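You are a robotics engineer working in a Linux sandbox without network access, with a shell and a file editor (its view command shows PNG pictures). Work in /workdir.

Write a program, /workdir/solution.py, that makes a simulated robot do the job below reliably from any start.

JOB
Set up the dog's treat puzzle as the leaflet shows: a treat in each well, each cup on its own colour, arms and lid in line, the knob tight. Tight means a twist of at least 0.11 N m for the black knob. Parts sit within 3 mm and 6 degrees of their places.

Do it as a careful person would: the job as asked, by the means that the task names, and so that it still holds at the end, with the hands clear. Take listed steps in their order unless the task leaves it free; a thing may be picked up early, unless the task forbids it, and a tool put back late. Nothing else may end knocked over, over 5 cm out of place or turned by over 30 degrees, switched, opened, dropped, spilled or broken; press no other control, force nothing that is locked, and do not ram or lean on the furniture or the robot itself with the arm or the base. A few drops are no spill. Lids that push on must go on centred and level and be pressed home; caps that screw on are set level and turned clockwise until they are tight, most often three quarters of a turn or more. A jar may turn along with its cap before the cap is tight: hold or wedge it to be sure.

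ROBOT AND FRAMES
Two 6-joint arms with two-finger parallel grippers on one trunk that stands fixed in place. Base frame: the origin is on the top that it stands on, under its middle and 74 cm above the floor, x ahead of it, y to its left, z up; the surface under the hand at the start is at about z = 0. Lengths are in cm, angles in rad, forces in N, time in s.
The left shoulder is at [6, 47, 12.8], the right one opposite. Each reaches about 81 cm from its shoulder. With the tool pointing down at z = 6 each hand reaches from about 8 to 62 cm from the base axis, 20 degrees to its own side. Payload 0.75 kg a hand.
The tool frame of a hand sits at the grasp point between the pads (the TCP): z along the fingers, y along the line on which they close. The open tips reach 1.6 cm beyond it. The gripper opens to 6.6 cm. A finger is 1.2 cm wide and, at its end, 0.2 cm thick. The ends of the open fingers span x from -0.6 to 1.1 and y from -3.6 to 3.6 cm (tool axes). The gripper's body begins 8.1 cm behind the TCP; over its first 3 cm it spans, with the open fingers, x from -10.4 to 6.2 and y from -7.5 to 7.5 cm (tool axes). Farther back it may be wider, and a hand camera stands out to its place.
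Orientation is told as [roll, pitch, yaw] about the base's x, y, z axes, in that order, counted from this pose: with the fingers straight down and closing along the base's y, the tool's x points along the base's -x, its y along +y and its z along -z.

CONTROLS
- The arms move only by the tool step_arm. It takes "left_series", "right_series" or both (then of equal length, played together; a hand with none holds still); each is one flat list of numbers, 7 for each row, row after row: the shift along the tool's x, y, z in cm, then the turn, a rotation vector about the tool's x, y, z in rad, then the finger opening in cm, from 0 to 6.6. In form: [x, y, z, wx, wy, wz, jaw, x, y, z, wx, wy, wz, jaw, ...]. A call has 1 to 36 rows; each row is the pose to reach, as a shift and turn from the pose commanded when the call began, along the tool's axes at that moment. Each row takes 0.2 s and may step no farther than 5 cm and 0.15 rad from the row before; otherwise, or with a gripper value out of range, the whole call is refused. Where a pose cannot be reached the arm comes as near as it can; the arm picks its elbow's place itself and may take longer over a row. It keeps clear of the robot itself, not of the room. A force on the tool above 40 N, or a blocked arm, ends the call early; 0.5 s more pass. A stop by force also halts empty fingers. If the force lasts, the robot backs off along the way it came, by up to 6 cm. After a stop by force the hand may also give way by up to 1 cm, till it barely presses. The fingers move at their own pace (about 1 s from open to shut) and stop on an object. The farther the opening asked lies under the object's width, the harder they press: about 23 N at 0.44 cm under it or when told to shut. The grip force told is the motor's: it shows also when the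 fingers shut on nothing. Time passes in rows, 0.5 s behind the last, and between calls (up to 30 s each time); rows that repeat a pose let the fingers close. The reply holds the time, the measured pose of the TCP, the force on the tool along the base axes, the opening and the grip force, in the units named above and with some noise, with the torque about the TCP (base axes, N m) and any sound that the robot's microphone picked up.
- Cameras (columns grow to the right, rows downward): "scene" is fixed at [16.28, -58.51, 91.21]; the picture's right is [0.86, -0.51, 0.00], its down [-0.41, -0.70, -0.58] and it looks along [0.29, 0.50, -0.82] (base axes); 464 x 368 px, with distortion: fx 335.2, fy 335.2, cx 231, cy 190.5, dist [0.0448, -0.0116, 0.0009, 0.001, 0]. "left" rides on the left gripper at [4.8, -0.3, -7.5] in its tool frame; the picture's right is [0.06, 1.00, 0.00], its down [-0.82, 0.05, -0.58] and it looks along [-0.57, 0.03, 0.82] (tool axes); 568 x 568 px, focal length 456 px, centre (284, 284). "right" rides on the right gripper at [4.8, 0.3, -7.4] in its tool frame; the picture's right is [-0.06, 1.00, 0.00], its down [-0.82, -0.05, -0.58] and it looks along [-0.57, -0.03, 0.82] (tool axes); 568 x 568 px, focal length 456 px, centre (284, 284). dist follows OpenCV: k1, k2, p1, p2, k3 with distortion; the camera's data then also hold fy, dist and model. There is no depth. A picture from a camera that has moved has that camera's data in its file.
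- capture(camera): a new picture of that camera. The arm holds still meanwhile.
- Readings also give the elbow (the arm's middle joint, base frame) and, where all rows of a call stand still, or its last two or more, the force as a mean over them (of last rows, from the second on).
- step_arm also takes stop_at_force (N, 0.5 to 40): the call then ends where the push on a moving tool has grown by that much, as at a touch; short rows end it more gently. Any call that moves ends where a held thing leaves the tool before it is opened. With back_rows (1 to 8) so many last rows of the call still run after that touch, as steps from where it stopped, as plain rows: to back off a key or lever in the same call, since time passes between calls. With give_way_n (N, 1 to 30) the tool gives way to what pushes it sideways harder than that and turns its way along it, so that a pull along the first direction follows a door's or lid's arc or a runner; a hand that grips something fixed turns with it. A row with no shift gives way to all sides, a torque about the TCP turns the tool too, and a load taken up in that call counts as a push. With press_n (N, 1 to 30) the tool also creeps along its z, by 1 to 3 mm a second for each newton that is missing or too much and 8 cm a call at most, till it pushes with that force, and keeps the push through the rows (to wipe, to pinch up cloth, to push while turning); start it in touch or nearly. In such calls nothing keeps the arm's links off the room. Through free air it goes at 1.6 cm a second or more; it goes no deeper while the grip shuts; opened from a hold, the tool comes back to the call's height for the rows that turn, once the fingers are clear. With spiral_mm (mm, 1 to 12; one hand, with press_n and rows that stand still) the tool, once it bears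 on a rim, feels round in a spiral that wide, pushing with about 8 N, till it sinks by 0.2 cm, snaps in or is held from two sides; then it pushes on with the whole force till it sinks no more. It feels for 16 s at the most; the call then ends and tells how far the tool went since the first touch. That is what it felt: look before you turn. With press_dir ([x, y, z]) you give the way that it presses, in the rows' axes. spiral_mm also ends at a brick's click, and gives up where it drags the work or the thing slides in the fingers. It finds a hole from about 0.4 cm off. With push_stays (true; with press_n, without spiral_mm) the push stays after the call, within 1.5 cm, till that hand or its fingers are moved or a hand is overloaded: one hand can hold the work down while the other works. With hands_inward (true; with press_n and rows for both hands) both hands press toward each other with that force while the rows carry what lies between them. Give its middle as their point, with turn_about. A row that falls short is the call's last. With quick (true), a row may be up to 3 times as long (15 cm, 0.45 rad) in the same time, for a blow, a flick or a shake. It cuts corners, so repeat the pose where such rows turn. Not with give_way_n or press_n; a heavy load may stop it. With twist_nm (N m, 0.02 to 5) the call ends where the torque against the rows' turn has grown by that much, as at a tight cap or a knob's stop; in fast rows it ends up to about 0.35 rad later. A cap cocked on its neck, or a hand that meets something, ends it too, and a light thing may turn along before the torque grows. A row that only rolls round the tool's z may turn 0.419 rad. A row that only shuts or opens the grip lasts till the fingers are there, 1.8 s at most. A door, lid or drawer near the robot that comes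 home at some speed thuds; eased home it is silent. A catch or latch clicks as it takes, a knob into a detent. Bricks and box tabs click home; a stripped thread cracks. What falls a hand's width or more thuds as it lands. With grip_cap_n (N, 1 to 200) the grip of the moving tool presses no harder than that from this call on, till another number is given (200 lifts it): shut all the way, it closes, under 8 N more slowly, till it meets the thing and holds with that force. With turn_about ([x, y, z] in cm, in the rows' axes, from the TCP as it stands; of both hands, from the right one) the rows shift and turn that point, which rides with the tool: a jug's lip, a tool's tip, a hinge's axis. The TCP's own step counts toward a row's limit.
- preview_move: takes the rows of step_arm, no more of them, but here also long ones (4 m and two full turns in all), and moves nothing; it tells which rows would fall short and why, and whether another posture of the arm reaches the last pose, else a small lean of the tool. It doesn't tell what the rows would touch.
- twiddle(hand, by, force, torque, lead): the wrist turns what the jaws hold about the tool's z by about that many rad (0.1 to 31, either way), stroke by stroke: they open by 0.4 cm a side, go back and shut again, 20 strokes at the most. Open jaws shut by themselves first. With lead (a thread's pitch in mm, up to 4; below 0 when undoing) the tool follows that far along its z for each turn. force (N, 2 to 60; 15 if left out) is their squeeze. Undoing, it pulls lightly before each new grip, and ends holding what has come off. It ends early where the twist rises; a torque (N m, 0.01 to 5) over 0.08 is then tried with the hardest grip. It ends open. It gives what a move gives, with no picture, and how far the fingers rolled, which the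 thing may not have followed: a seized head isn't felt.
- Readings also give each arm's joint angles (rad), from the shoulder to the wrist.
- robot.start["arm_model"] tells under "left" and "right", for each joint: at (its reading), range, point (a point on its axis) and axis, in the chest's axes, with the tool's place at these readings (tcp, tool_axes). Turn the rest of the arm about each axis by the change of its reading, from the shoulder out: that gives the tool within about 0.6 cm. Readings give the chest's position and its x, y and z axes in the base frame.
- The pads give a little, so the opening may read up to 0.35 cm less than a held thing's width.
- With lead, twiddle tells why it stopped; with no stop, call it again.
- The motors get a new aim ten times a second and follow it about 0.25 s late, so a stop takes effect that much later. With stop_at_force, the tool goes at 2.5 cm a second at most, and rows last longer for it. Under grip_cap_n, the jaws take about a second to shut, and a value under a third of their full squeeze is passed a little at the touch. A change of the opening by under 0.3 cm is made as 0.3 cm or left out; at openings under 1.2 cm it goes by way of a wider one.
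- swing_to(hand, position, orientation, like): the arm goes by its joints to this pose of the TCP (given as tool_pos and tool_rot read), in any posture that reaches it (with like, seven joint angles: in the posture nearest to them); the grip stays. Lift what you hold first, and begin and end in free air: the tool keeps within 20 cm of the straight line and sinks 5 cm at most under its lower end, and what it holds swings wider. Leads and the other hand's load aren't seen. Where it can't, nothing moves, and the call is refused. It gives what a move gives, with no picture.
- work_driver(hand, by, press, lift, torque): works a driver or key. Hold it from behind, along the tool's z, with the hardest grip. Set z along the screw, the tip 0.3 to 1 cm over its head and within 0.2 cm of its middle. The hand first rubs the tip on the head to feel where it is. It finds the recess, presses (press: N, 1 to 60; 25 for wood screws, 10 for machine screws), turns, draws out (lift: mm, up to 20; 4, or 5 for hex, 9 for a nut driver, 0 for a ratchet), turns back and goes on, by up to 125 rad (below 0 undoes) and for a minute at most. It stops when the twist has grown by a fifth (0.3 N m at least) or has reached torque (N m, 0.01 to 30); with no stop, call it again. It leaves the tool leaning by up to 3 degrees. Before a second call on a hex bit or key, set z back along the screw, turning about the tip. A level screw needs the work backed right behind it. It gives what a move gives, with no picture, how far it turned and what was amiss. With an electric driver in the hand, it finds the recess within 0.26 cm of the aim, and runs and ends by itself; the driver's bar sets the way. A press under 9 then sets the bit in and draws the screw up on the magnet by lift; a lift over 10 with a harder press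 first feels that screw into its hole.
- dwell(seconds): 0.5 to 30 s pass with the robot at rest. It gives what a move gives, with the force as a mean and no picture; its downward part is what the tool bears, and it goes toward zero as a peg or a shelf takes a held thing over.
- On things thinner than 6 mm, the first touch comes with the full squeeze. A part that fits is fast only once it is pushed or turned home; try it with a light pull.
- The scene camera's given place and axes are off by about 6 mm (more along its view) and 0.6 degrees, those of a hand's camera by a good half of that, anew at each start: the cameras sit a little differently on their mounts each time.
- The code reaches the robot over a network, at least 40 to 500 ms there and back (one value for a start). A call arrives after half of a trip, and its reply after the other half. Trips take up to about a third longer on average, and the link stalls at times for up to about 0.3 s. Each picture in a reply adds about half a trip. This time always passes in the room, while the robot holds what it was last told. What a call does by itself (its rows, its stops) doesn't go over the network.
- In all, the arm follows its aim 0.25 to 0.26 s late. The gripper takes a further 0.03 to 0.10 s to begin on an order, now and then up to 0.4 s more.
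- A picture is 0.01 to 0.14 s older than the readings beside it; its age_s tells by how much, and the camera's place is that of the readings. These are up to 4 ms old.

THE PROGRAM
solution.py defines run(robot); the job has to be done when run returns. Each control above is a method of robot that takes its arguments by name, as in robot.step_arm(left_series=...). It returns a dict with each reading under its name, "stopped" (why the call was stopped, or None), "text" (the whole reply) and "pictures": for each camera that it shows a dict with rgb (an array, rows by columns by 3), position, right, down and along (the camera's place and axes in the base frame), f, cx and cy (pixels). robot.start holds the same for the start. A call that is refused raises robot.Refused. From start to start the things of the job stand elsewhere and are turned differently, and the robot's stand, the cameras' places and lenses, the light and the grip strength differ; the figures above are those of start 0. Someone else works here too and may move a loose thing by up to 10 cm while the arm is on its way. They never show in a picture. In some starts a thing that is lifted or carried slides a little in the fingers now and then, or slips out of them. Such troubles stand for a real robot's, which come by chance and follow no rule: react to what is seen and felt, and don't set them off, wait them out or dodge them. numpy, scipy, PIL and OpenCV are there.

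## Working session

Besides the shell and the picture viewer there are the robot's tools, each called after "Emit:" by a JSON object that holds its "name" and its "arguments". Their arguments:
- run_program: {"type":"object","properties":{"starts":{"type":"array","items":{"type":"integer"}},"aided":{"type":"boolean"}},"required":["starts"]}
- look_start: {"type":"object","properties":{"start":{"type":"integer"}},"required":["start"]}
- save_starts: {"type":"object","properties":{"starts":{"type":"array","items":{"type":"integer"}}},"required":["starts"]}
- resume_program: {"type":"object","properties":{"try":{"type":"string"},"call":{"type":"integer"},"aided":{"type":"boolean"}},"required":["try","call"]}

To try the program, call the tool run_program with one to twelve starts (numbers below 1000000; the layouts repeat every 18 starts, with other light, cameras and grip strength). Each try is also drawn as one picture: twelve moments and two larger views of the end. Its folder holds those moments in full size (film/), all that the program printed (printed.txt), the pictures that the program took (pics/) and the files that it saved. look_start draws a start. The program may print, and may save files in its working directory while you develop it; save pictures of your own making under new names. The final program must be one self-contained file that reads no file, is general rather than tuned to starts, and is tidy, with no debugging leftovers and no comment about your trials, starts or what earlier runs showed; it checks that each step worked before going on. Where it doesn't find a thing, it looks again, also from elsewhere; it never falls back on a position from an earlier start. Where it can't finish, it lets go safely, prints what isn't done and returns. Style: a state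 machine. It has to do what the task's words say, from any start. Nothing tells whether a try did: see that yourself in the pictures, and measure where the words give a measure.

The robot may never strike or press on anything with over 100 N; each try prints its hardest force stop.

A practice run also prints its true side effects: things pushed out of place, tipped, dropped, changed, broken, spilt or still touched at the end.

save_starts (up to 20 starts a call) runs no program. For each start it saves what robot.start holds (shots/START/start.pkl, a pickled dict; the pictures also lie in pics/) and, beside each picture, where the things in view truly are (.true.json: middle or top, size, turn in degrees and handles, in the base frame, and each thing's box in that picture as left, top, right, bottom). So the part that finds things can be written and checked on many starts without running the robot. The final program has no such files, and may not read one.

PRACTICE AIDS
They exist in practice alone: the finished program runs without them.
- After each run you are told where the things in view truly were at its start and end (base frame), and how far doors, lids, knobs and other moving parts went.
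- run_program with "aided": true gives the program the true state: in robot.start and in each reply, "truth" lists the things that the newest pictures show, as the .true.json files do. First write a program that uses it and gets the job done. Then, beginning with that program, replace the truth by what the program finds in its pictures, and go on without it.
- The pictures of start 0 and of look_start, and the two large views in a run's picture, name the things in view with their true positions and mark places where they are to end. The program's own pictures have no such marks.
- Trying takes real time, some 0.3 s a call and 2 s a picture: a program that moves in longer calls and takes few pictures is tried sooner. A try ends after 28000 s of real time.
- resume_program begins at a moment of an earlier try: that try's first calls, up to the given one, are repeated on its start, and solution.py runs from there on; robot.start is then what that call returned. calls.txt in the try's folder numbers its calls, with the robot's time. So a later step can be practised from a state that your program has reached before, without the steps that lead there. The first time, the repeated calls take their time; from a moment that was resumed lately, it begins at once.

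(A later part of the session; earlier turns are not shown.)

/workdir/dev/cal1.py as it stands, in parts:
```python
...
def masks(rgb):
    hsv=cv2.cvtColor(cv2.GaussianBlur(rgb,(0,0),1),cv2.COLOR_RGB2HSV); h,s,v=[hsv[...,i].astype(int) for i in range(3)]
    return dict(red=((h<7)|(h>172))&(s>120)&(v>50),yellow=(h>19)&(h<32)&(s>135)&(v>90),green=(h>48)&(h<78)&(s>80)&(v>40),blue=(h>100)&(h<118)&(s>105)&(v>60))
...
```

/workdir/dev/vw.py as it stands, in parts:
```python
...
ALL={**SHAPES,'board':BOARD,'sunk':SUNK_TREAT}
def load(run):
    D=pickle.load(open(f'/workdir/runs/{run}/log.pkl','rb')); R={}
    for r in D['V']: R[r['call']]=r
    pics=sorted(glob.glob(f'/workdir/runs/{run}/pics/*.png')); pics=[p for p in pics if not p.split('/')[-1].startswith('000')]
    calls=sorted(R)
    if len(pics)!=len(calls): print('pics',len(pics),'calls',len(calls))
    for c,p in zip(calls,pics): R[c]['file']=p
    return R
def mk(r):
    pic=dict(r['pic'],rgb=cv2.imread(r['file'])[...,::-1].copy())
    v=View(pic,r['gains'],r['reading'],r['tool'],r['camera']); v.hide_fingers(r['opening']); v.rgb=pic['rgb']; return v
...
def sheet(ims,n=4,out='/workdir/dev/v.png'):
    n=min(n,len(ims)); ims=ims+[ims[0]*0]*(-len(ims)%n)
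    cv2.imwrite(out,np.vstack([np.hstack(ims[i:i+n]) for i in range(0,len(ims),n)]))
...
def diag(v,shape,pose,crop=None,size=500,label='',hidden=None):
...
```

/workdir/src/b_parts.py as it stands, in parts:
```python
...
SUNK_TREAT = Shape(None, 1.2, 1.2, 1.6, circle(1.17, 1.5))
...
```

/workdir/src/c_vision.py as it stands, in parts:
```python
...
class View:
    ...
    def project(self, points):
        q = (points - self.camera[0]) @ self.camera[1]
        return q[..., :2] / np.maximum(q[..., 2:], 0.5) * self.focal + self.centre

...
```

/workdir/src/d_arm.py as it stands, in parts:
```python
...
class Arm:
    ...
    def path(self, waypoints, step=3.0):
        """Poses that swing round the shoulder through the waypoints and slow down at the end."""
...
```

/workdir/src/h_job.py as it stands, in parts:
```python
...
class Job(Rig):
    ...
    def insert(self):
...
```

Emit:
{"name": "run_program", "arguments": {"starts": [0,3,5,8,9,11,14,16]}}

```text
start 0: the program ran to its end; ended at 1039 s after 683 calls; force stops 0; side effects: none; picture: runs/022_start0/film.png
truly, at the start (base frame, cm): puzzle board middle [39.9, -3.3, 5.2], turned -89.0 degrees; red puzzle cup middle [18.7, -11.1, 1.9], turned 32.0 degrees; yellow puzzle cup middle [70.4, -34.1, 1.9], turned 169.0 degrees; blue puzzle cup middle [20.4, -31.6, 1.9], turned -76.0 degrees; green puzzle cup middle [31.0, -28.9, 1.9], turned -37.0 degrees; white spacer middle [25.1, 37.0, 0.5], turned -103.0 degrees; orange puzzle arm middle [21.5, 20.1, 1.2], turned 86.0 degrees; teal puzzle arm middle [32.5, 25.7, 1.2], turned -122.0 degrees; purple puzzle lid middle [51.6, 37.0, 0.6], turned 64.0 degrees; round dog treat middle [43.4, -28.4, 1.2], turned -87.0 degrees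; round dog treat middle [43.3, -33.7, 1.2], turned -87.0 degrees; round dog treat middle [43.7, -38.8, 1.2], turned -87.0 degrees; round dog treat middle [43.8, -44.4, 1.2], turned -87.0 degrees; round dog treat middle [48.8, -27.7, 1.2], turned -87.0 degrees; round dog treat middle [48.7, -33.4, 1.2], turned -87.0 degrees; round dog treat middle [49.4, -38.7, 1.2], turned -87.0 degrees
truly, at the end (base frame, cm): puzzle board middle [39.9, -3.4, 5.2], turned -89.0 degrees; red puzzle cup middle [33.6, 8.0, 4.2], turned 54.0 degrees; yellow puzzle cup middle [33.8, -14.9, 4.2], turned -152.0 degrees; blue puzzle cup middle [46.2, -14.9, 4.2], turned -130.0 degrees; green puzzle cup middle [45.9, 8.2, 4.2], turned 82.0 degrees; orange puzzle arm middle [39.9, -3.4, 4.4], turned 90.0 degrees; teal puzzle arm middle [39.9, -3.4, 6.7], turned -89.0 degrees; purple puzzle lid middle [39.9, -3.5, 8.4], turned -89.0 degrees; black knob middle [39.9, -3.4, 10.5], turned 123.0 degrees; steel treat tray middle [46.3, -36.2, 0.5], turned -87.0 degrees
[50] the spacer isn't where it was
[268] the lid doesn't go down
[283] the lid doesn't go down
[297] the lid doesn't go down
[683] The puzzle is set up.
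calls 683 robot time 1039.1 real 1330

start 3: the program ran to its end; ended at 1263 s after 708 calls; force stops 0; side effects: none; picture: runs/022_start3/film.png
truly, at the start (base frame, cm): puzzle board middle [34.5, -8.6, 5.2], turned 12.0 degrees; red puzzle cup middle [38.1, -58.4, 1.9], turned -63.0 degrees; yellow puzzle cup middle [17.8, -29.2, 1.9], turned 107.0 degrees; blue puzzle cup middle [29.7, -35.3, 1.9], turned 124.0 degrees; green puzzle cup middle [27.9, -47.2, 1.9], turned 128.0 degrees; white spacer middle [55.1, 26.5, 0.5], turned 4.0 degrees; orange puzzle arm middle [43.4, 16.5, 1.2], turned 16.0 degrees; teal puzzle arm middle [20.6, 24.1, 1.2], turned 68.0 degrees; purple puzzle lid middle [48.5, 46.4, 0.6], turned 155.0 degrees; round dog treat middle [44.8, -28.9, 1.2], turned -89.0 degrees; round dog treat middle [44.6, -34.1, 1.2], turned -89.0 degrees; round dog treat middle [44.7, -39.3, 1.2], turned -89.0 degrees; round dog treat middle [44.6, -44.9, 1.2], turned -89.0 degrees; round dog treat middle [50.3, -28.4, 1.2], turned -89.0 degrees; round dog treat middle [49.9, -34.2, 1.2], turned -89.0 degrees; round dog treat middle [50.5, -39.4, 1.2], turned -89.0 degrees
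truly, at the end (base frame, cm): puzzle board middle [34.5, -8.6, 5.2], turned 12.0 degrees; red puzzle cup middle [24.6, -17.1, 4.2], turned 16.0 degrees; green puzzle cup middle [22.0, -4.9, 4.2], turned -131.0 degrees; white spacer middle [34.5, -8.6, 2.8], turned -37.0 degrees; orange puzzle arm middle [34.5, -8.6, 4.4], turned -168.0 degrees; teal puzzle arm middle [34.5, -8.7, 6.7], turned 12.0 degrees; purple puzzle lid middle [34.6, -8.7, 8.4], turned 13.0 degrees; steel treat tray middle [47.4, -36.8, 0.5], turned -89.0 degrees
[530] the right hand doesn't come to rest where it should
[708] The puzzle is set up.
calls 708 robot time 1263.0 real 1497

start 5: the program ran to its end; ended at 1117 s after 691 calls; force stops 0; side effects: none; picture: runs/022_start5/film.png
truly, at the start (base frame, cm): puzzle board middle [35.0, 7.5, 5.2], turned 20.0 degrees; red puzzle cup middle [33.2, -24.6, 1.9], turned 100.0 degrees; yellow puzzle cup middle [40.4, -43.5, 1.9], turned 161.0 degrees; blue puzzle cup middle [34.2, -32.2, 1.9], turned 92.0 degrees; green puzzle cup middle [20.3, -16.0, 1.9], turned 171.0 degrees; orange puzzle arm middle [39.7, 36.7, 1.2], turned 118.0 degrees; teal puzzle arm middle [22.4, 31.4, 1.2], turned 144.0 degrees; purple puzzle lid middle [51.8, 33.5, 0.6], turned -95.0 degrees; round dog treat middle [45.5, -14.6, 1.2], turned -90.0 degrees; round dog treat middle [45.2, -19.8, 1.2], turned -90.0 degrees; round dog treat middle [45.2, -24.9, 1.2], turned -90.0 degrees; round dog treat middle [45.0, -30.6, 1.2], turned -90.0 degrees; round dog treat middle [51.0, -14.1, 1.2], turned -90.0 degrees; round dog treat middle [50.5, -19.9, 1.2], turned -90.0 degrees; round dog treat middle [51.0, -25.2, 1.2], turned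 -90.0 degrees; round dog treat middle [50.9, -30.8, 1.2], turned -90.0 degrees
truly, at the end (base frame, cm): puzzle board middle [35.0, 7.5, 5.2], turned 20.0 degrees; red puzzle cup middle [26.2, -2.2, 4.2], turned 111.0 degrees; yellow puzzle cup middle [47.9, 5.4, 4.2], turned -139.0 degrees; blue puzzle cup middle [43.7, 17.1, 4.2], turned -117.0 degrees; green puzzle cup middle [22.0, 9.4, 4.2], turned 135.0 degrees; orange puzzle arm middle [35.0, 7.4, 4.4], turned -160.0 degrees; teal puzzle arm middle [35.0, 7.4, 6.7], turned -160.0 degrees; purple puzzle lid middle [35.0, 7.5, 8.4], turned 19.0 degrees; black knob middle [35.0, 7.5, 10.5], turned -98.0 degrees
[50] the spacer isn't where it was
[348] the board isn't where it was
[368] the board isn't where it was
[386] the board isn't where it was
[691] The puzzle is set up.
calls 691 robot time 1116.6 real 1321

start 8: the program ran to its end; ended at 452 s after 308 calls; force stops 0; side effects: dp arm orange is still touched; dp treat2 is still touched; dp board is still touched; picture: runs/022_start8/film.png
truly, at the start (base frame, cm): puzzle board middle [34.4, 6.3, 5.2], turned -18.0 degrees; red puzzle cup middle [36.2, -52.1, 1.9], turned -81.0 degrees; yellow puzzle cup middle [27.0, -29.0, 1.9], turned 96.0 degrees; blue puzzle cup middle [51.8, -43.5, 1.9], turned -162.0 degrees; green puzzle cup middle [25.2, -16.5, 1.9], turned 79.0 degrees; white spacer middle [49.6, 30.9, 0.5], turned 55.0 degrees; orange puzzle arm middle [38.3, 32.5, 1.2], turned -100.0 degrees; teal puzzle arm middle [21.2, 38.6, 1.2], turned 91.0 degrees; purple puzzle lid middle [61.9, 33.5, 0.6], turned 167.0 degrees; round dog treat middle [40.4, -17.8, 1.2], turned -89.0 degrees; round dog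 treat middle [40.3, -23.0, 1.2], turned -89.0 degrees; round dog treat middle [40.4, -28.2, 1.2], turned -89.0 degrees; round dog treat middle [40.4, -33.8, 1.2], turned -89.0 degrees; round dog treat middle [45.9, -17.2, 1.2], turned -89.0 degrees; round dog treat middle [45.6, -23.0, 1.2], turned -89.0 degrees; round dog treat middle [46.2, -28.2, 1.2], turned -89.0 degrees
truly, at the end (base frame, cm): puzzle board middle [34.4, 6.3, 5.2], turned -18.0 degrees; red puzzle cup middle [36.2, -52.1, 1.9], turned -81.0 degrees; yellow puzzle cup middle [27.0, -29.0, 1.9], turned 96.0 degrees; blue puzzle cup middle [51.8, -43.5, 1.9], turned -162.0 degrees; green puzzle cup middle [25.2, -16.5, 1.9], turned 79.0 degrees; white spacer middle [34.4, 6.3, 2.9], turned 25.0 degrees; orange puzzle arm middle [34.4, 6.3, 4.5], turned -31.0 degrees; purple puzzle lid middle [61.9, 33.5, 0.6], turned 167.0 degrees; round dog treat middle [40.4, -17.8, 1.2], turned -89.0 degrees; round dog treat middle [31.0, 9.1, 6.6], turned -98.0 degrees; round dog treat middle [34.2, 12.7, 3.5], turned -48.0 degrees; round dog treat middle [30.6, 8.5, 4.3], turned -91.0 degrees; round dog treat middle [45.9, -17.2, 1.2], turned -89.0 degrees; round dog treat middle [45.6, -23.0, 1.2], turned -89.0 degrees; round dog treat middle [46.2, -28.2, 1.2], turned -89.0 degrees; round dog treat middle [46.3, -33.9, 1.2], turned -89.0 degrees
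[136] the treat doesn't sit in the orange arm
[175] the treat doesn't sit in the orange arm
[219] the treat doesn't go down
[231] the right hand doesn't come to rest where it should
[245] the right hand doesn't come to rest where it should
[270] the right hand doesn't come to rest where it should
[285] the right hand doesn't come to rest where it should
[296] the right hand doesn't come to rest where it should
[305] the right hand doesn't come to rest where it should
[305] this step keeps failing
[307] row 1 steps farther than a row can; nothing moved
[307] Not done: treat in the orange arm; treat in the orange arm; teal arm on the post; treat in the teal arm; treat in the teal arm; lid on the post; knob on the post; treat in the red well; treat in the yellow well; treat in the blue well; treat in the green well; red cup on its colour; yellow cup on its colour; blue cup on its colour; green cup on its colour; knob tight
calls 307 robot time 452.2 real 489

start 9: the program ran to its end; ended at 663 s after 410 calls; force stops 0; side effects: none; picture: runs/022_start9/film.png
truly, at the start (base frame, cm): puzzle board middle [29.7, -10.3, 5.2], turned 0.0 degrees; red puzzle cup middle [32.5, -59.4, 1.9], turned -30.0 degrees; yellow puzzle cup middle [19.3, -35.6, 1.9], turned 67.0 degrees; blue puzzle cup middle [28.1, -32.6, 1.9], turned -163.0 degrees; green puzzle cup middle [65.9, -26.1, 1.9], turned -101.0 degrees; white spacer middle [46.9, 13.6, 0.5], turned -96.0 degrees; orange puzzle arm middle [25.7, 26.3, 1.2], turned -73.0 degrees; teal puzzle arm middle [28.3, 9.0, 1.2], turned -7.0 degrees; purple puzzle lid middle [24.0, 40.0, 0.6], turned 173.0 degrees; round dog treat middle [42.1, -28.8, 1.2], turned -93.0 degrees; round dog treat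 middle [41.5, -34.0, 1.2], turned -93.0 degrees; round dog treat middle [41.2, -39.1, 1.2], turned -93.0 degrees; round dog treat middle [40.7, -44.7, 1.2], turned -93.0 degrees; round dog treat middle [47.6, -28.6, 1.2], turned -93.0 degrees; round dog treat middle [46.8, -34.3, 1.2], turned -93.0 degrees; round dog treat middle [47.0, -39.6, 1.2], turned -93.0 degrees
truly, at the end (base frame, cm): puzzle board middle [29.7, -10.3, 5.2], turned 0.0 degrees; red puzzle cup middle [32.5, -59.4, 1.9], turned -30.0 degrees; yellow puzzle cup middle [19.3, -35.6, 1.9], turned 67.0 degrees; blue puzzle cup middle [28.1, -32.6, 1.9], turned -163.0 degrees; green puzzle cup middle [65.9, -26.1, 1.9], turned -101.0 degrees; orange puzzle arm middle [29.7, -10.3, 4.4], turned 180.0 degrees; teal puzzle arm middle [29.7, -10.2, 6.7], turned 0.0 degrees; purple puzzle lid middle [29.7, -10.2, 8.4], turned 0.0 degrees; round dog treat middle [47.6, -28.6, 1.2], turned -93.0 degrees; round dog treat middle [46.8, -34.3, 1.2], turned -93.0 degrees; round dog treat middle [47.0, -39.6, 1.2], turned -93.0 degrees; round dog treat middle [46.6, -45.3, 1.2], turned -93.0 degrees; black knob middle [29.7, -10.3, 10.9], turned -132.0 degrees; steel treat tray middle [44.1, -36.8, 0.5], turned -93.0 degrees
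[85] the orange arm isn't where it was
[356] the knob isn't seen on the post
[360] the knob isn't seen on the post
[383] the knob isn't seen on the post
[387] the knob isn't seen on the post
[391] the knob isn't seen on the post
[395] the knob isn't seen on the post
[399] the knob isn't seen on the post
[403] the knob isn't seen on the post
[407] the knob isn't seen on the post
[407] this step keeps failing
[410] Not done: treat in the red well; treat in the yellow well; treat in the blue well; treat in the green well; red cup on its colour; yellow cup on its colour; blue cup on its colour; green cup on its colour; knob tight
calls 410 robot time 662.9 real 740

start 11: the program ran to its end; ended at 462 s after 268 calls; force stops 0; side effects: none; picture: runs/022_start11/film.png
truly, at the start (base frame, cm): puzzle board middle [35.6, 5.5, 5.2], turned 60.0 degrees; red puzzle cup middle [27.6, -40.5, 1.9], turned -61.0 degrees; yellow puzzle cup middle [49.1, -47.6, 1.9], turned -154.0 degrees; blue puzzle cup middle [22.1, -28.8, 1.9], turned -106.0 degrees; green puzzle cup middle [28.9, -17.5, 1.9], turned -8.0 degrees; white spacer middle [61.9, 35.9, 0.5], turned 151.0 degrees; orange puzzle arm middle [43.6, 36.2, 1.2], turned -72.0 degrees; teal puzzle arm middle [30.8, 33.4, 1.2], turned -122.0 degrees; purple puzzle lid middle [51.7, 49.4, 0.6], turned 169.0 degrees; round dog treat middle [38.0, -22.2, 1.2], turned -83.0 degrees; round dog treat middle [38.3, -27.4, 1.2], turned -83.0 degrees; round dog treat middle [39.0, -32.5, 1.2], turned -83.0 degrees; round dog treat middle [39.4, -38.1, 1.2], turned -83.0 degrees; round dog treat middle [43.4, -21.1, 1.2], turned -83.0 degrees; round dog treat middle [43.6, -26.8, 1.2], turned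 -83.0 degrees; round dog treat middle [44.7, -32.0, 1.2], turned -83.0 degrees
truly, at the end (base frame, cm): puzzle board middle [35.6, 5.5, 5.2], turned 60.0 degrees; red puzzle cup middle [27.6, -40.5, 1.9], turned -61.0 degrees; yellow puzzle cup middle [49.1, -47.6, 1.9], turned -154.0 degrees; blue puzzle cup middle [22.1, -28.8, 1.9], turned -106.0 degrees; green puzzle cup middle [28.9, -17.5, 1.9], turned -8.0 degrees; orange puzzle arm middle [35.6, 5.5, 4.4], turned -120.0 degrees; teal puzzle arm middle [30.8, 33.4, 1.2], turned -122.0 degrees; purple puzzle lid middle [51.7, 49.4, 0.6], turned 169.0 degrees; round dog treat middle [38.0, -22.2, 1.2], turned -83.0 degrees; round dog treat middle [38.3, -27.4, 1.2], turned -83.0 degrees; round dog treat middle [37.8, 9.3, 4.5], turned -49.0 degrees; round dog treat middle [33.1, 1.2, 4.5], turned -37.0 degrees; round dog treat middle [38.1, 9.5, 6.1], turned -59.0 degrees; round dog treat middle [38.0, 9.4, 7.7], turned -54.0 degrees; round dog treat middle [44.7, -32.0, 1.2], turned -83.0 degrees; round dog treat middle [45.3, -37.7, 1.2], turned -83.0 degrees
[161] the treat doesn't sit in the orange arm
[203] the treat doesn't sit in the orange arm
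[239] the treat doesn't go down
[262] the treat doesn't sit in the orange arm
[267] no hand can take the treat
[268] Not done: treat in the orange arm; teal arm on the post; treat in the teal arm; treat in the teal arm; lid on the post; knob on the post; treat in the red well; treat in the yellow well; treat in the blue well; treat in the green well; red cup on its colour; yellow cup on its colour; blue cup on its colour; green cup on its colour; knob tight
calls 268 robot time 462.0 real 423

start 14: the program ran to its end; ended at 582 s after 351 calls; force stops 0; side effects: none; picture: runs/022_start14/film.png
truly, at the start (base frame, cm): puzzle board middle [27.9, 9.5, 5.2], turned 165.0 degrees; red puzzle cup middle [52.6, -41.2, 1.9], turned 12.0 degrees; yellow puzzle cup middle [22.1, -18.3, 1.9], turned 96.0 degrees; blue puzzle cup middle [53.3, -24.2, 1.9], turned 107.0 degrees; green puzzle cup middle [31.5, -45.1, 1.9], turned 129.0 degrees; white spacer middle [54.9, 46.1, 0.5], turned 85.0 degrees; orange puzzle arm middle [31.9, 35.2, 1.2], turned -108.0 degrees; teal puzzle arm middle [26.0, 59.7, 1.2], turned -91.0 degrees; purple puzzle lid middle [45.9, 38.9, 0.6], turned -90.0 degrees; round dog treat middle [38.2, -14.4, 1.2], turned -94.0 degrees; round dog treat middle [37.6, -19.6, 1.2], turned -94.0 degrees; round dog treat middle [37.3, -24.7, 1.2], turned -94.0 degrees; round dog treat middle [36.7, -30.3, 1.2], turned -94.0 degrees; round dog treat middle [43.8, -14.3, 1.2], turned -94.0 degrees; round dog treat middle [42.9, -20.1, 1.2], turned -94.0 degrees; round dog treat middle [43.0, -25.3, 1.2], turned -94.0 degrees
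truly, at the end (base frame, cm): puzzle board middle [28.0, 9.5, 5.2], turned 165.0 degrees; red puzzle cup middle [52.6, -41.2, 1.9], turned 12.0 degrees; yellow puzzle cup middle [22.1, -18.3, 1.9], turned 96.0 degrees; blue puzzle cup middle [53.3, -24.2, 1.9], turned 107.0 degrees; green puzzle cup middle [31.5, -45.1, 1.9], turned 129.0 degrees; white spacer middle [28.0, 9.5, 2.8], turned 26.0 degrees; orange puzzle arm middle [28.0, 9.5, 4.4], turned -15.0 degrees; teal puzzle arm middle [28.0, 9.5, 6.7], turned 165.0 degrees; purple puzzle lid middle [28.0, 9.5, 8.4], turned -15.0 degrees; round dog treat middle [38.2, -14.4, 1.2], turned -94.0 degrees; round dog treat middle [43.8, -14.3, 1.2], turned -94.0 degrees; round dog treat middle [42.9, -20.1, 1.2], turned -94.0 degrees; round dog treat middle [43.0, -25.3, 1.2], turned -94.0 degrees; black knob middle [28.0, 9.5, 11.3], turned -72.0 degrees
[278] the board isn't where it was
[287] the board isn't where it was
[296] the board isn't where it was
[305] the board isn't where it was
[314] the board isn't where it was
[323] the board isn't where it was
[332] the board isn't where it was
[341] the board isn't where it was
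[350] the board isn't where it was
[350] this step keeps failing
[351] Not done: treat in the red well; treat in the yellow well; treat in the blue well; treat in the green well; red cup on its colour; yellow cup on its colour; blue cup on its colour; green cup on its colour; knob tight
calls 351 robot time 582.4 real 523

start 16: the program ran to its end; ended at 922 s after 553 calls; force stops 0; side effects: none; picture: runs/022_start16/film.png
truly, at the start (base frame, cm): puzzle board middle [28.2, 2.3, 5.2], turned -88.0 degrees; red puzzle cup middle [58.5, -27.8, 1.9], turned -1.0 degrees; yellow puzzle cup middle [46.2, -2.2, 1.9], turned 173.0 degrees; blue puzzle cup middle [38.1, -53.2, 1.9], turned -146.0 degrees; green puzzle cup middle [19.2, -32.8, 1.9], turned 19.0 degrees; white spacer middle [27.1, 54.1, 0.5], turned -21.0 degrees; orange puzzle arm middle [37.8, 47.0, 1.2], turned 93.0 degrees; teal puzzle arm middle [16.5, 31.0, 1.2], turned 11.0 degrees; purple puzzle lid middle [51.7, 31.1, 0.6], turned -172.0 degrees; round dog treat middle [41.1, -23.6, 1.2], turned -112.0 degrees; round dog treat middle [38.8, -28.3, 1.2], turned -112.0 degrees; round dog treat middle [37.0, -33.0, 1.2], turned -112.0 degrees; round dog treat middle [34.6, -38.1, 1.2], turned -112.0 degrees; round dog treat middle [46.4, -25.2, 1.2], turned -112.0 degrees; round dog treat middle [43.8, -30.4, 1.2], turned -112.0 degrees; round dog treat middle [42.2, -35.4, 1.2], turned -112.0 degrees
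truly, at the end (base frame, cm): puzzle board middle [28.2, 2.3, 5.2], turned -88.0 degrees; red puzzle cup middle [58.6, -27.6, 1.9], turned 0.0 degrees; yellow puzzle cup middle [46.2, -2.2, 1.9], turned 173.0 degrees; blue puzzle cup middle [38.1, -53.2, 1.9], turned -146.0 degrees; green puzzle cup middle [19.2, -32.8, 1.9], turned 19.0 degrees; orange puzzle arm middle [28.2, 2.3, 4.4], turned 92.0 degrees; teal puzzle arm middle [28.1, 2.3, 6.7], turned -88.0 degrees; purple puzzle lid middle [28.2, 2.3, 8.4], turned 92.0 degrees; round dog treat middle [34.8, -9.0, 3.1], turned -80.0 degrees; round dog treat middle [34.0, 14.1, 3.1], turned 46.0 degrees; round dog treat middle [22.3, -9.4, 3.1], turned -70.0 degrees; round dog treat middle [21.5, 13.6, 3.1], turned -100.0 degrees; black knob middle [28.2, 2.3, 10.5], turned 116.0 degrees; steel treat tray middle [40.4, -31.8, 0.5], turned -112.0 degrees
[499] the board isn't where it was
[505] the board isn't where it was
[511] the board isn't where it was
[517] the board isn't where it was
[523] the board isn't where it was
[529] the board isn't where it was
[535] the board isn't where it was
[541] the board isn't where it was
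[547] the board isn't where it was
[547] this step keeps failing
[553] Not done: red cup on its colour; yellow cup on its colour; blue cup on its colour; green cup on its colour
calls 553 robot time 921.5 real 1205
```

```bash
cd /workdir; cat > dev/lg.sh <<'E'
#!/bin/bash
# lg.sh RUN from to [exclude regex]
awk -v a=$2 -v b=$3 '$1>=a && $1<=b' /workdir/runs/$1/log.txt | grep -v -E "${4:-zzzz}" | sed -e 's/  */ /g' -e 's/\[ /[/g' | cut -c1-150
E
chmod +x dev/lg.sh; dev/lg.sh 022_start8 104 136; echo; dev/lg.sh 022_start11 138 161
```

```text
 105 nudge z 2.78 miss [-0.05 -0.01 -0.08] ang 0.4 
 105 settle n=1 [-0.05 -0.01 -0.08] bias [-5. 2. -3. 3. 1. -9.]
 106 nudge z 1.58 miss [-0.17 -0.12 -0.05] ang 0.7 
 107 nudge z 1.58 miss [0.15 0.15 0.19] ang 0.9 
 108 nudge z 1.58 miss [0. 0.03 0.13] ang 0.6 
 108 settle n=3 [0. 0.03 0.13] bias [-5. 0. -1. 2. -0. -7.]
 109 jaw (5.0,) 2.24 calls 1 tips 1.24
 111 load seen 0.62 match 1.00 d [-0.02 -0.03 0.01] [0. -0. -0.] at [0.59 -0.03 2.45] open 2.24
 111 CARRY 
 115 load seen 0.62 match 1.00 d [-0. -0. 0.] [0. -0. -0.] at [0.59 -0.03 2.46] open 2.24
 115 board right OK seen 0.09 match 1.00 tw [0.05 -0.1 -0.03] [0.1 0.2 0.1] slack 0.064 strain 2 [34.9 6.45] -17.7
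 115 inspect orange arm seen 0.54 match 0.95 off [0.01 -0.09 -0.06] yaw -0.1 +-0.1
 115 LOWER right yaw 6.91 tilt 0.36 along 0.0 cost 0.26 spot None
 116 nudge z 6.80 miss [-0.36 0.04 -0.13] ang 0.7 
 117 load seen 0.62 match 1.00 d [0.01 0.01 -0.01] [0. -0. -0.] at [0.6 -0.02 2.45] open 2.24
 117 board right OK seen 0.10 match 1.00 tw [0.02 -0.04 0.02] [0. 0.1 -0.2] slack 0.037 strain 1 [34.91 6.44] -17.8
 117 inspect orange arm seen 0.38 match 0.95 off [0.02 -0.08 -0.03] yaw -0.1 +-0.1
 118 nudge z 5.95 miss [-0.44 0.21 -0.02] ang 0.6 
 119 nudge z 5.95 miss [-0.07 0.11 0.06] ang 0.3 
 120 nudge z 5.95 miss [-0. 0.18 0.28] ang 0.6 
 121 nudge z 5.95 miss [0.05 0.1 0.33] ang 0.7 
 122 nudge z 5.95 miss [0.01 -0.02 0.28] ang 0.6 
 123 nudge z 5.95 miss [0.01 -0.03 0.26] ang 0.6 
 124 nudge z 5.95 miss [0.06 -0.05 0.23] ang 0.6 
 124 settle n=7 [0.06 -0.05 0.23] bias [-2. 1. 6. 2. -9. 2.]
 124 INSERT 
 125 nudge z 5.19 miss [-0.02 -0.04 0.18] ang 0.3 T
 125 settle n=0 [-0.02 -0.04 0.18] bias [-2. 1. 6. 2. -9. 2.]
 125 RELEASE 
 126 jaw (3.1,) 3.14 calls 1 tips 5.75
 127 CHECK 
 128 board right OK seen 0.15 match 1.00 tw [0.03 -0.02 -0.03] [0.1 0. 0. ] slack 0.030 strain 1 [34.95 6.44] -17.8
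 128 inspect orange arm seen 0.59 match 0.96 off [-0.01 -0.06 -0.06] yaw -0.0 +-0.1
 128 inspect treat seen 1.00 match 0.55 off [-0.13 0.28 0.2 ] yaw 54.2 +-9.6
 130 board right OK seen 0.31 match 1.00 tw [-0.11 0.11 -0.01] [0. -0.3 -0. ] slack 0.013 strain 3 [34.91 6.5 ] -17.8
 130 inspect orange arm seen 0.42 match 0.88 off [-0.04 -0.04 -0.03] yaw -0.0 +-0.1
 130 inspect treat seen 0.00 match 0.00 off [0. 0.05 0. ] yaw 54.2 +-57.3
 132 board right OK seen 0.37 match 1.00 tw [-0.12 0.05 -0.04] [-0.1 -0.2 -0.1] slack 0.022 strain 2 [34.87 6.52] -17.9
 132 inspect orange arm seen 0.53 match 0.96 off [-0. -0.09 0. ] yaw 0.0 +-0.1
 132 inspect treat seen 0.00 match 0.00 off [0. 0.05 0. ] yaw 54.3 +-57.3
 134 board right OK seen 0.42 match 1.00 tw [-0.01 -0.08 0. ] [0. 0. 0.1] slack 0.011 strain 1 [34.86 6.48] -17.9
 134 inspect orange arm seen 0.60 match 0.97 off [0.01 -0.08 -0.01] yaw -0.1 +-0.1
 134 inspect treat seen 0.00 match 0.00 off [0. 0.05 0. ] yaw 54.2 +-57.3
 136 board right OK seen 0.26 match 1.00 tw [-0.07 0.01 0.01] [-0.1 -0. 0.1] slack 0.038 strain 1 [34.82 6.48] -17.8
 136 inspect orange arm seen 0.54 match 0.92 off [-0.02 -0.07 -0.04] yaw -0.0 +-0.1
 136 inspect treat seen 0.00 match 0.00 off [0. 0.05 0. ] yaw 54.2 +-57.3
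 136 PRINT the treat doesn't sit in the orange arm
 136 RECOVER 

 138 nudge z 1.55 miss [-0.1 0.08 -0.02] ang 0.6 
 139 nudge z 1.55 miss [0.07 0.06 0.1 ] ang 0.3 
 139 settle n=2 [0.07 0.06 0.1 ] bias [-1. -3. -0. -2. -4. -2.]
 140 jaw (5.0,) 2.24 calls 1 tips 1.06
 142 load seen 0.60 match 1.00 d [-0.09 -0.01 0.01] [0. -0. 0.] at [0.53 -0.01 2.39] open 2.24
 142 CARRY 
 146 load seen 0.60 match 1.00 d [-0. -0. 0.02] [0. -0. -0.] at [0.52 -0.01 2.4 ] open 2.24
 146 board right OK seen 0.57 match 1.00 tw [0.05 0.06 0.05] [-0.3 0. -0.2] slack 0.015 strain 3 [35.63 5.18] 59.1
 146 inspect orange arm seen 0.30 match 0.97 off [-0.01 -0.04 0. ] yaw -0.1 +-0.1
 146 LOWER right yaw 1.05 tilt 0.48 along 0.0 cost 0.75 spot None
 147 nudge z 6.80 miss [-0.14 0.02 -0.3 ] ang 0.6 
 148 load seen 0.60 match 1.00 d [0.01 0. -0.01] [0. -0. -0.] at [0.53 -0.01 2.4 ] open 2.24
 148 board right OK seen 0.34 match 1.00 tw [-0.01 -0.03 -0.11] [-0.2 0.1 -0.1] slack 0.020 strain 6 [35.64 5.18] 59.0
 148 inspect orange arm seen 0.25 match 1.00 off [-0.04 -0.04 -0.09] yaw 0.1 +-0.0
 149 nudge z 5.95 miss [-0.05 -0.03 -0.12] ang 0.7 
 149 settle n=1 [-0.05 -0.03 -0.12] bias [-2. 3. 4. 4. -6. -3.]
 149 INSERT 
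 150 nudge z 5.34 miss [-0. 0.03 -0.12] ang 0.7 T
 150 settle n=0 [-0. 0.03 -0.12] bias [-2. 3. 4. 4. -6. -3.]
 150 RELEASE 
 151 jaw (3.1,) 3.15 calls 1 tips 5.45
 152 CHECK 
 153 board right OK seen 0.58 match 1.00 tw [-0. 0.07 -0.09] [-0.1 0. 0.1] slack 0.015 strain 5 [35.64 5.23] 59.1
 153 inspect orange arm seen 0.27 match 1.00 off [-0.04 -0.02 -0.06] yaw -0.0 +-0.1
 153 inspect treat seen 0.85 match 0.57 off [0.05 -0.37 0.07] yaw 0.9 +-8.6
 155 board right OK seen 0.64 match 1.00 tw [-0.01 0.01 -0.02] [0.1 -0.1 0.1] slack 0.006 strain 1 [35.63 5.24] 59.1
 155 inspect orange arm seen 0.76 match 0.99 off [-0.03 -0.05 -0.01] yaw 0.3 +-0.1
 155 inspect treat seen 0.00 match 0.00 off [-0.02 -0.02 0. ] yaw 1.2 +-57.3
 157 board right OK seen 0.40 match 1.00 tw [-0.08 -0. -0.01] [0.1 -0.2 -0.1] slack 0.011 strain 1 [35.61 5.24] 59.1
 157 inspect orange arm seen 0.47 match 0.97 off [-0.05 -0.05 -0.03] yaw 0.3 +-0.1
 157 inspect treat seen 0.00 match 0.00 off [-0.02 -0.02 0. ] yaw 1.2 +-57.3
 159 board right OK seen 0.33 match 1.00 tw [0.05 -0.11 -0.06] [0. 0.1 0. ] slack 0.012 strain 3 [35.63 5.19] 59.1
 159 inspect orange arm seen 0.46 match 1.00 off [-0.07 -0.05 -0.02] yaw 0.3 +-0.1
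 159 inspect treat seen 0.00 match 0.00 off [-0.02 -0.02 0. ] yaw 1.2 +-57.3
 161 board right OK seen 0.53 match 1.00 tw [0.01 0.06 -0.04] [0.1 -0.1 0.2] slack 0.021 strain 2 [35.62 5.24] 59.2
 161 inspect orange arm seen 0.82 match 1.00 off [-0.01 -0.02 -0.01] yaw 0.3 +-0.1
 161 inspect treat seen 0.00 match 0.00 off [-0.02 -0.02 0. ] yaw 1.1 +-57.3
 161 PRINT the treat doesn't sit in the orange arm
 161 RECOVER 
```

```bash
cd /workdir && python3 - <<'E'
import sys; sys.path.insert(0,'dev')
from vw import *
ims=[]
for run,cs in (('022_start8',(128,130,132)),('022_start11',(153,155,157))):
    R=load(run)
    for c in cs:
        r=R[c]; v=mk(r); f=r['fits'][-1]; v.camera=f[4]; u=v.project(f[1][0]+[0,0,1.5]); w=160
        crop=[int(np.clip(u[0]-w/2,0,568-w)),int(np.clip(u[1]-w/2,0,568-w)),w]
        ims.append(diag(v,SUNK_TREAT,f[1],crop,380,f'{run[4:]} {c}'))
sheet(ims,3)
E
```

```text
(no output)
```

View /workdir/dev/v.png

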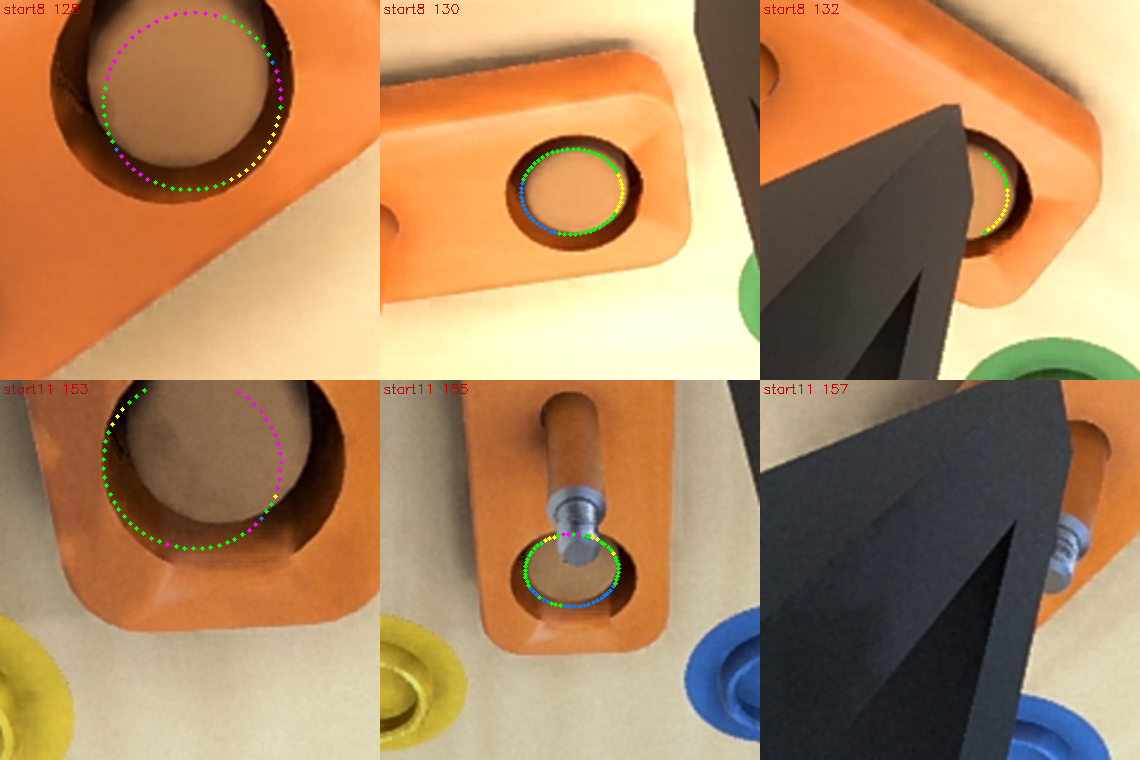

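```bash
cd /workdir && dev/lg.sh 022_start9 335 364 "nudge|swing|inspect (ora|teal)"; echo; dev/lg.sh 022_start14 268 290 "nudge|swing|inspect (ora|teal)"; echo; dev/lg.sh 022_start16 488 506 "nudge|swing|inspect (ora|teal)"; echo;  dev/lg.sh 022_start5 338 352 "nudge|swing|inspect (ora|teal)"
```

```text
 335 load seen 0.67 match 0.97 d [-0.02 -0.01 0.03] [0. -0. -0.] at [0.82 0.01 2.69] open 3.27
 335 board left OK seen 0.07 match 1.00 tw [0.02 -0. 0.01] [-0. -0.1 -0. ] slack 0.071 strain 0 [29.62 -10.52] -0.8
 335 inspect lid seen 0.35 match 0.97 off [0.01 0.09 0.06] yaw -0.1 +-0.1
 336 settle n=1 [0.02 -0.03 -0.13] bias [3. -4. 4. -0. -5. -3.]
 336 INSERT 
 337 RELEASE 
 338 jaw (4.7,) 4.67 calls 1 tips 10.65
 339 CHECK 
 340 board left OK seen 0.23 match 1.00 tw [0.05 -0.04 -0.05] [0. 0. -0.] slack 0.022 strain 0 [29.63 -10.52] -0.8
 340 inspect lid seen 0.18 match 1.00 off [0.09 0.05 0.04] yaw -0.0 +-0.1
 340 inspect knob seen 0.52 match 1.00 off [-0.07 0.11 0.03] yaw -66.7 +-18.8
 340 NEXT_STEP 
 340 REACH_KNOB 
 345 GRIP_KNOB right yaw 3.90 tilt 0.00 along 0.0 cost inf spot None
 346 board right OK seen 0.30 match 1.00 tw [-0.11 0.07 0.01] [-0.1 -0.1 0.1] slack 0.013 strain 1 [29.58 -10.51] -0.8
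 346 inspect knob seen 1.00 match 1.00 off [0.05 0.02 0.08] yaw 0.0 +-15.2
 347 settle n=1 [-0.06 -0.01 -0.17] bias [-4. 2. -5. 9. 6. -6.]
 348 jaw (18.0,) 3.25 calls 1 tips 11.31
 349 TURN_KNOB 
 353 jaw (5.4,) 5.35 calls 1 tips 11.19
 355 GRIP_KNOB right yaw 3.90 tilt 0.00 along 0.0 cost inf spot None
 356 board right OK seen 0.20 match 1.00 tw [-0.05 0.06 0.02] [-0.1 -0.2 -0.1] slack 0.026 strain 2 [29.55 -10.49] -0.8
 356 inspect knob seen 1.00 match 0.40 off [0.01 -0.03 0.15] yaw -0.0 +-18.3
 356 PRINT the knob isn't seen on the post
 356 RECOVER 
 358 NEXT_STEP 
 358 REACH_KNOB 
 359 GRIP_KNOB right yaw 3.90 tilt 0.00 along 0.0 cost inf spot None
 360 board right OK seen 0.30 match 1.00 tw [-0.02 0.04 0.05] [-0.1 -0.1 0.1] slack 0.013 strain 2 [29.56 -10.48] -0.8
 360 inspect knob seen 1.00 match 0.00 off [0. 0. 0.] yaw 0.0 +-57.3
 360 PRINT the knob isn't seen on the post
 360 RECOVER 
 362 NEXT_STEP 
 362 REACH_KNOB 
 363 GRIP_KNOB right yaw 3.90 tilt 0.00 along 0.0 cost inf spot None
 364 board right OK seen 0.30 match 1.00 tw [-0.03 -0. 0.06] [-0.1 -0.1 0. ] slack 0.014 strain 2 [29.55 -10.5 ] -0.8
 364 inspect knob seen 1.00 match 1.00 off [0.07 -0.02 0. ] yaw 0.0 +-13.5

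 268 RELEASE 
 269 jaw (4.7,) 4.7 calls 1 tips 10.52
 270 CHECK 
 271 board left OK seen 0.48 match 1.00 tw [0.08 -0.02 0.02] [-0.1 0.2 0. ] slack 0.009 strain 2 [28.23 9.39] 165.4
 271 inspect lid seen 0.49 match 0.99 off [-0.05 0.03 0.08] yaw -0.2 +-0.1
 271 inspect knob seen 1.00 match 0.98 off [0.05 -0. 0.04] yaw -44.9 +-8.7
 271 NEXT_STEP 
 271 REACH_KNOB 
 273 GRIP_KNOB left yaw 1.86 tilt 0.00 along 0.0 cost inf spot None
 274 board left FAIL seen 0.28 match 0.77 tw [-0.3 0.39 0.3 ] [-1.6 -0.7 -0.7] slack 0.014 strain 2 [28.23 9.39] 165.4
 278 board left OK seen 0.50 match 1.00 tw [-0.03 -0.02 -0.01] [0. -0.1 0. ] slack 0.011 strain 0 [28.22 9.38] 165.4
 278 PRINT the board isn't where it was
 278 RECOVER 
 280 NEXT_STEP 
 280 REACH_KNOB 
 282 GRIP_KNOB left yaw 1.86 tilt 0.00 along 0.0 cost inf spot None
 283 board left FAIL seen 0.31 match 0.70 tw [-0.04 0.09 0.08] [-0.4 -0. -0.1] slack 0.014 strain 0 [28.22 9.38] 165.4
 287 board left OK seen 0.49 match 1.00 tw [-0.04 -0.04 0.01] [0.1 -0. -0. ] slack 0.011 strain 1 [28.2 9.37] 165.4
 287 PRINT the board isn't where it was
 287 RECOVER 
 289 NEXT_STEP 
 289 REACH_KNOB 

 488 settle n=1 [-0.16 -0.07 -0.21] bias [-2. 5. 5. 7. -8. -5.]
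 490 settle n=1 [0.01 -0.01 -0.14] bias [-2. 6. 4. 7. -7. -4.]
 491 jaw (10.0,) 4.54 calls 1 tips 1.42
 493 load seen 0.77 match 1.00 d [-0.07 0. 0.01] [0. 0. -0.] at [1.86 0. 2.88] open 4.54
 493 CARRY 
 497 load seen 0.77 match 1.00 d [0. -0. 0.01] [0. 0. -0.] at [1.87 -0. 2.88] open 4.54
 497 board right OK seen 0.10 match 1.00 tw [0.03 0.05 0.01] [0. 0. 0.1] slack 0.029 strain 1 [28.83 2.38] -88.1
 497 inspect lid seen 0.10 match 1.00 off [-0.06 0.01 0.02] yaw -1.0 +-0.2
 497 LOWER right yaw 6.81 tilt 0.60 along 0.0 cost 0.53 spot None
 499 load seen 0.77 match 0.93 d [-0. -0. -0.01] [0. -0. -0.] at [1.86 -0. 2.88] open 4.54
 499 board right FAIL seen 0.05 match 1.00 tw [-0.05 0.06 0.24] [0.1 0. 0.1] slack 0.341 strain 1 [28.83 2.38] -88.1
 499 PRINT the board isn't where it was
 499 RECOVER 
 500 CARRY 
 503 load seen 0.77 match 1.00 d [-0. -0. 0.] [0. 0. -0.] at [1.86 -0. 2.88] open 4.54
 503 board right OK seen 0.10 match 1.00 tw [0.02 -0.04 -0.04] [-0. 0.1 0.2] slack 0.035 strain 1 [28.84 2.37] -88.1
 503 inspect lid seen 0.10 match 1.00 off [-0.06 -0. -0.01] yaw -0.5 +-0.2
 503 LOWER right yaw 6.81 tilt 0.60 along 0.0 cost 0.42 spot None
 505 load seen 0.77 match 0.98 d [0. -0. -0.] [0. 0. -0.] at [1.86 -0.01 2.88] open 4.54
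 505 board right FAIL seen 0.04 match 1.00 tw [-0.04 -0.03 0.04] [-0. 0. -0.] slack 0.324 strain 1 [28.84 2.37] -88.1
 505 PRINT the board isn't where it was
 505 RECOVER 
 506 CARRY 

 341 jaw (5.4,) 5.4 calls 1 tips 10.83
 343 GRIP_KNOB left yaw 1.97 tilt 0.00 along 0.0 cost inf spot None
 344 board left FAIL seen 0.05 match 1.00 tw [0. -0.01 -0. ] [-0. 0. -0.1] slack 1000.000 strain 1 [35.26 7.44] 19.2
 348 board left OK seen 0.43 match 0.99 tw [0.01 -0. 0. ] [-0. 0. 0.2] slack 0.009 strain 1 [35.27 7.44] 19.4
 348 PRINT the board isn't where it was
 348 RECOVER 
 350 NEXT_STEP 
 350 REACH_KNOB 
 352 GRIP_KNOB left yaw 1.97 tilt 0.00 along 0.0 cost inf spot None
```

```bash
cd /workdir && python3 - <<'E'
import sys; sys.path.insert(0,'dev')
from vw import *
ims=[]
for run,cs,nm in (('022_start9',(346,356,360),'knob'),('022_start14',(274,283),'board'),('022_start5',(344,),'board'),('022_start16',(497,499),'board')):
    R=load(run)
    for c in cs:
        r=R[c]; v=mk(r); f=[f for f in r['fits'] if f[0]==nm][-1]; v.camera=f[4]
        ims.append(diag(v,ALL[nm],f[1],None,380,f'{run[4:]} {c}'))
        if nm=='knob': ims[-1][-120:,-120:]=cv2.resize(v.masks['dark']*255,(120,120))[...,None]
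sheet(ims,4)
E
```

```text
(no output)
```

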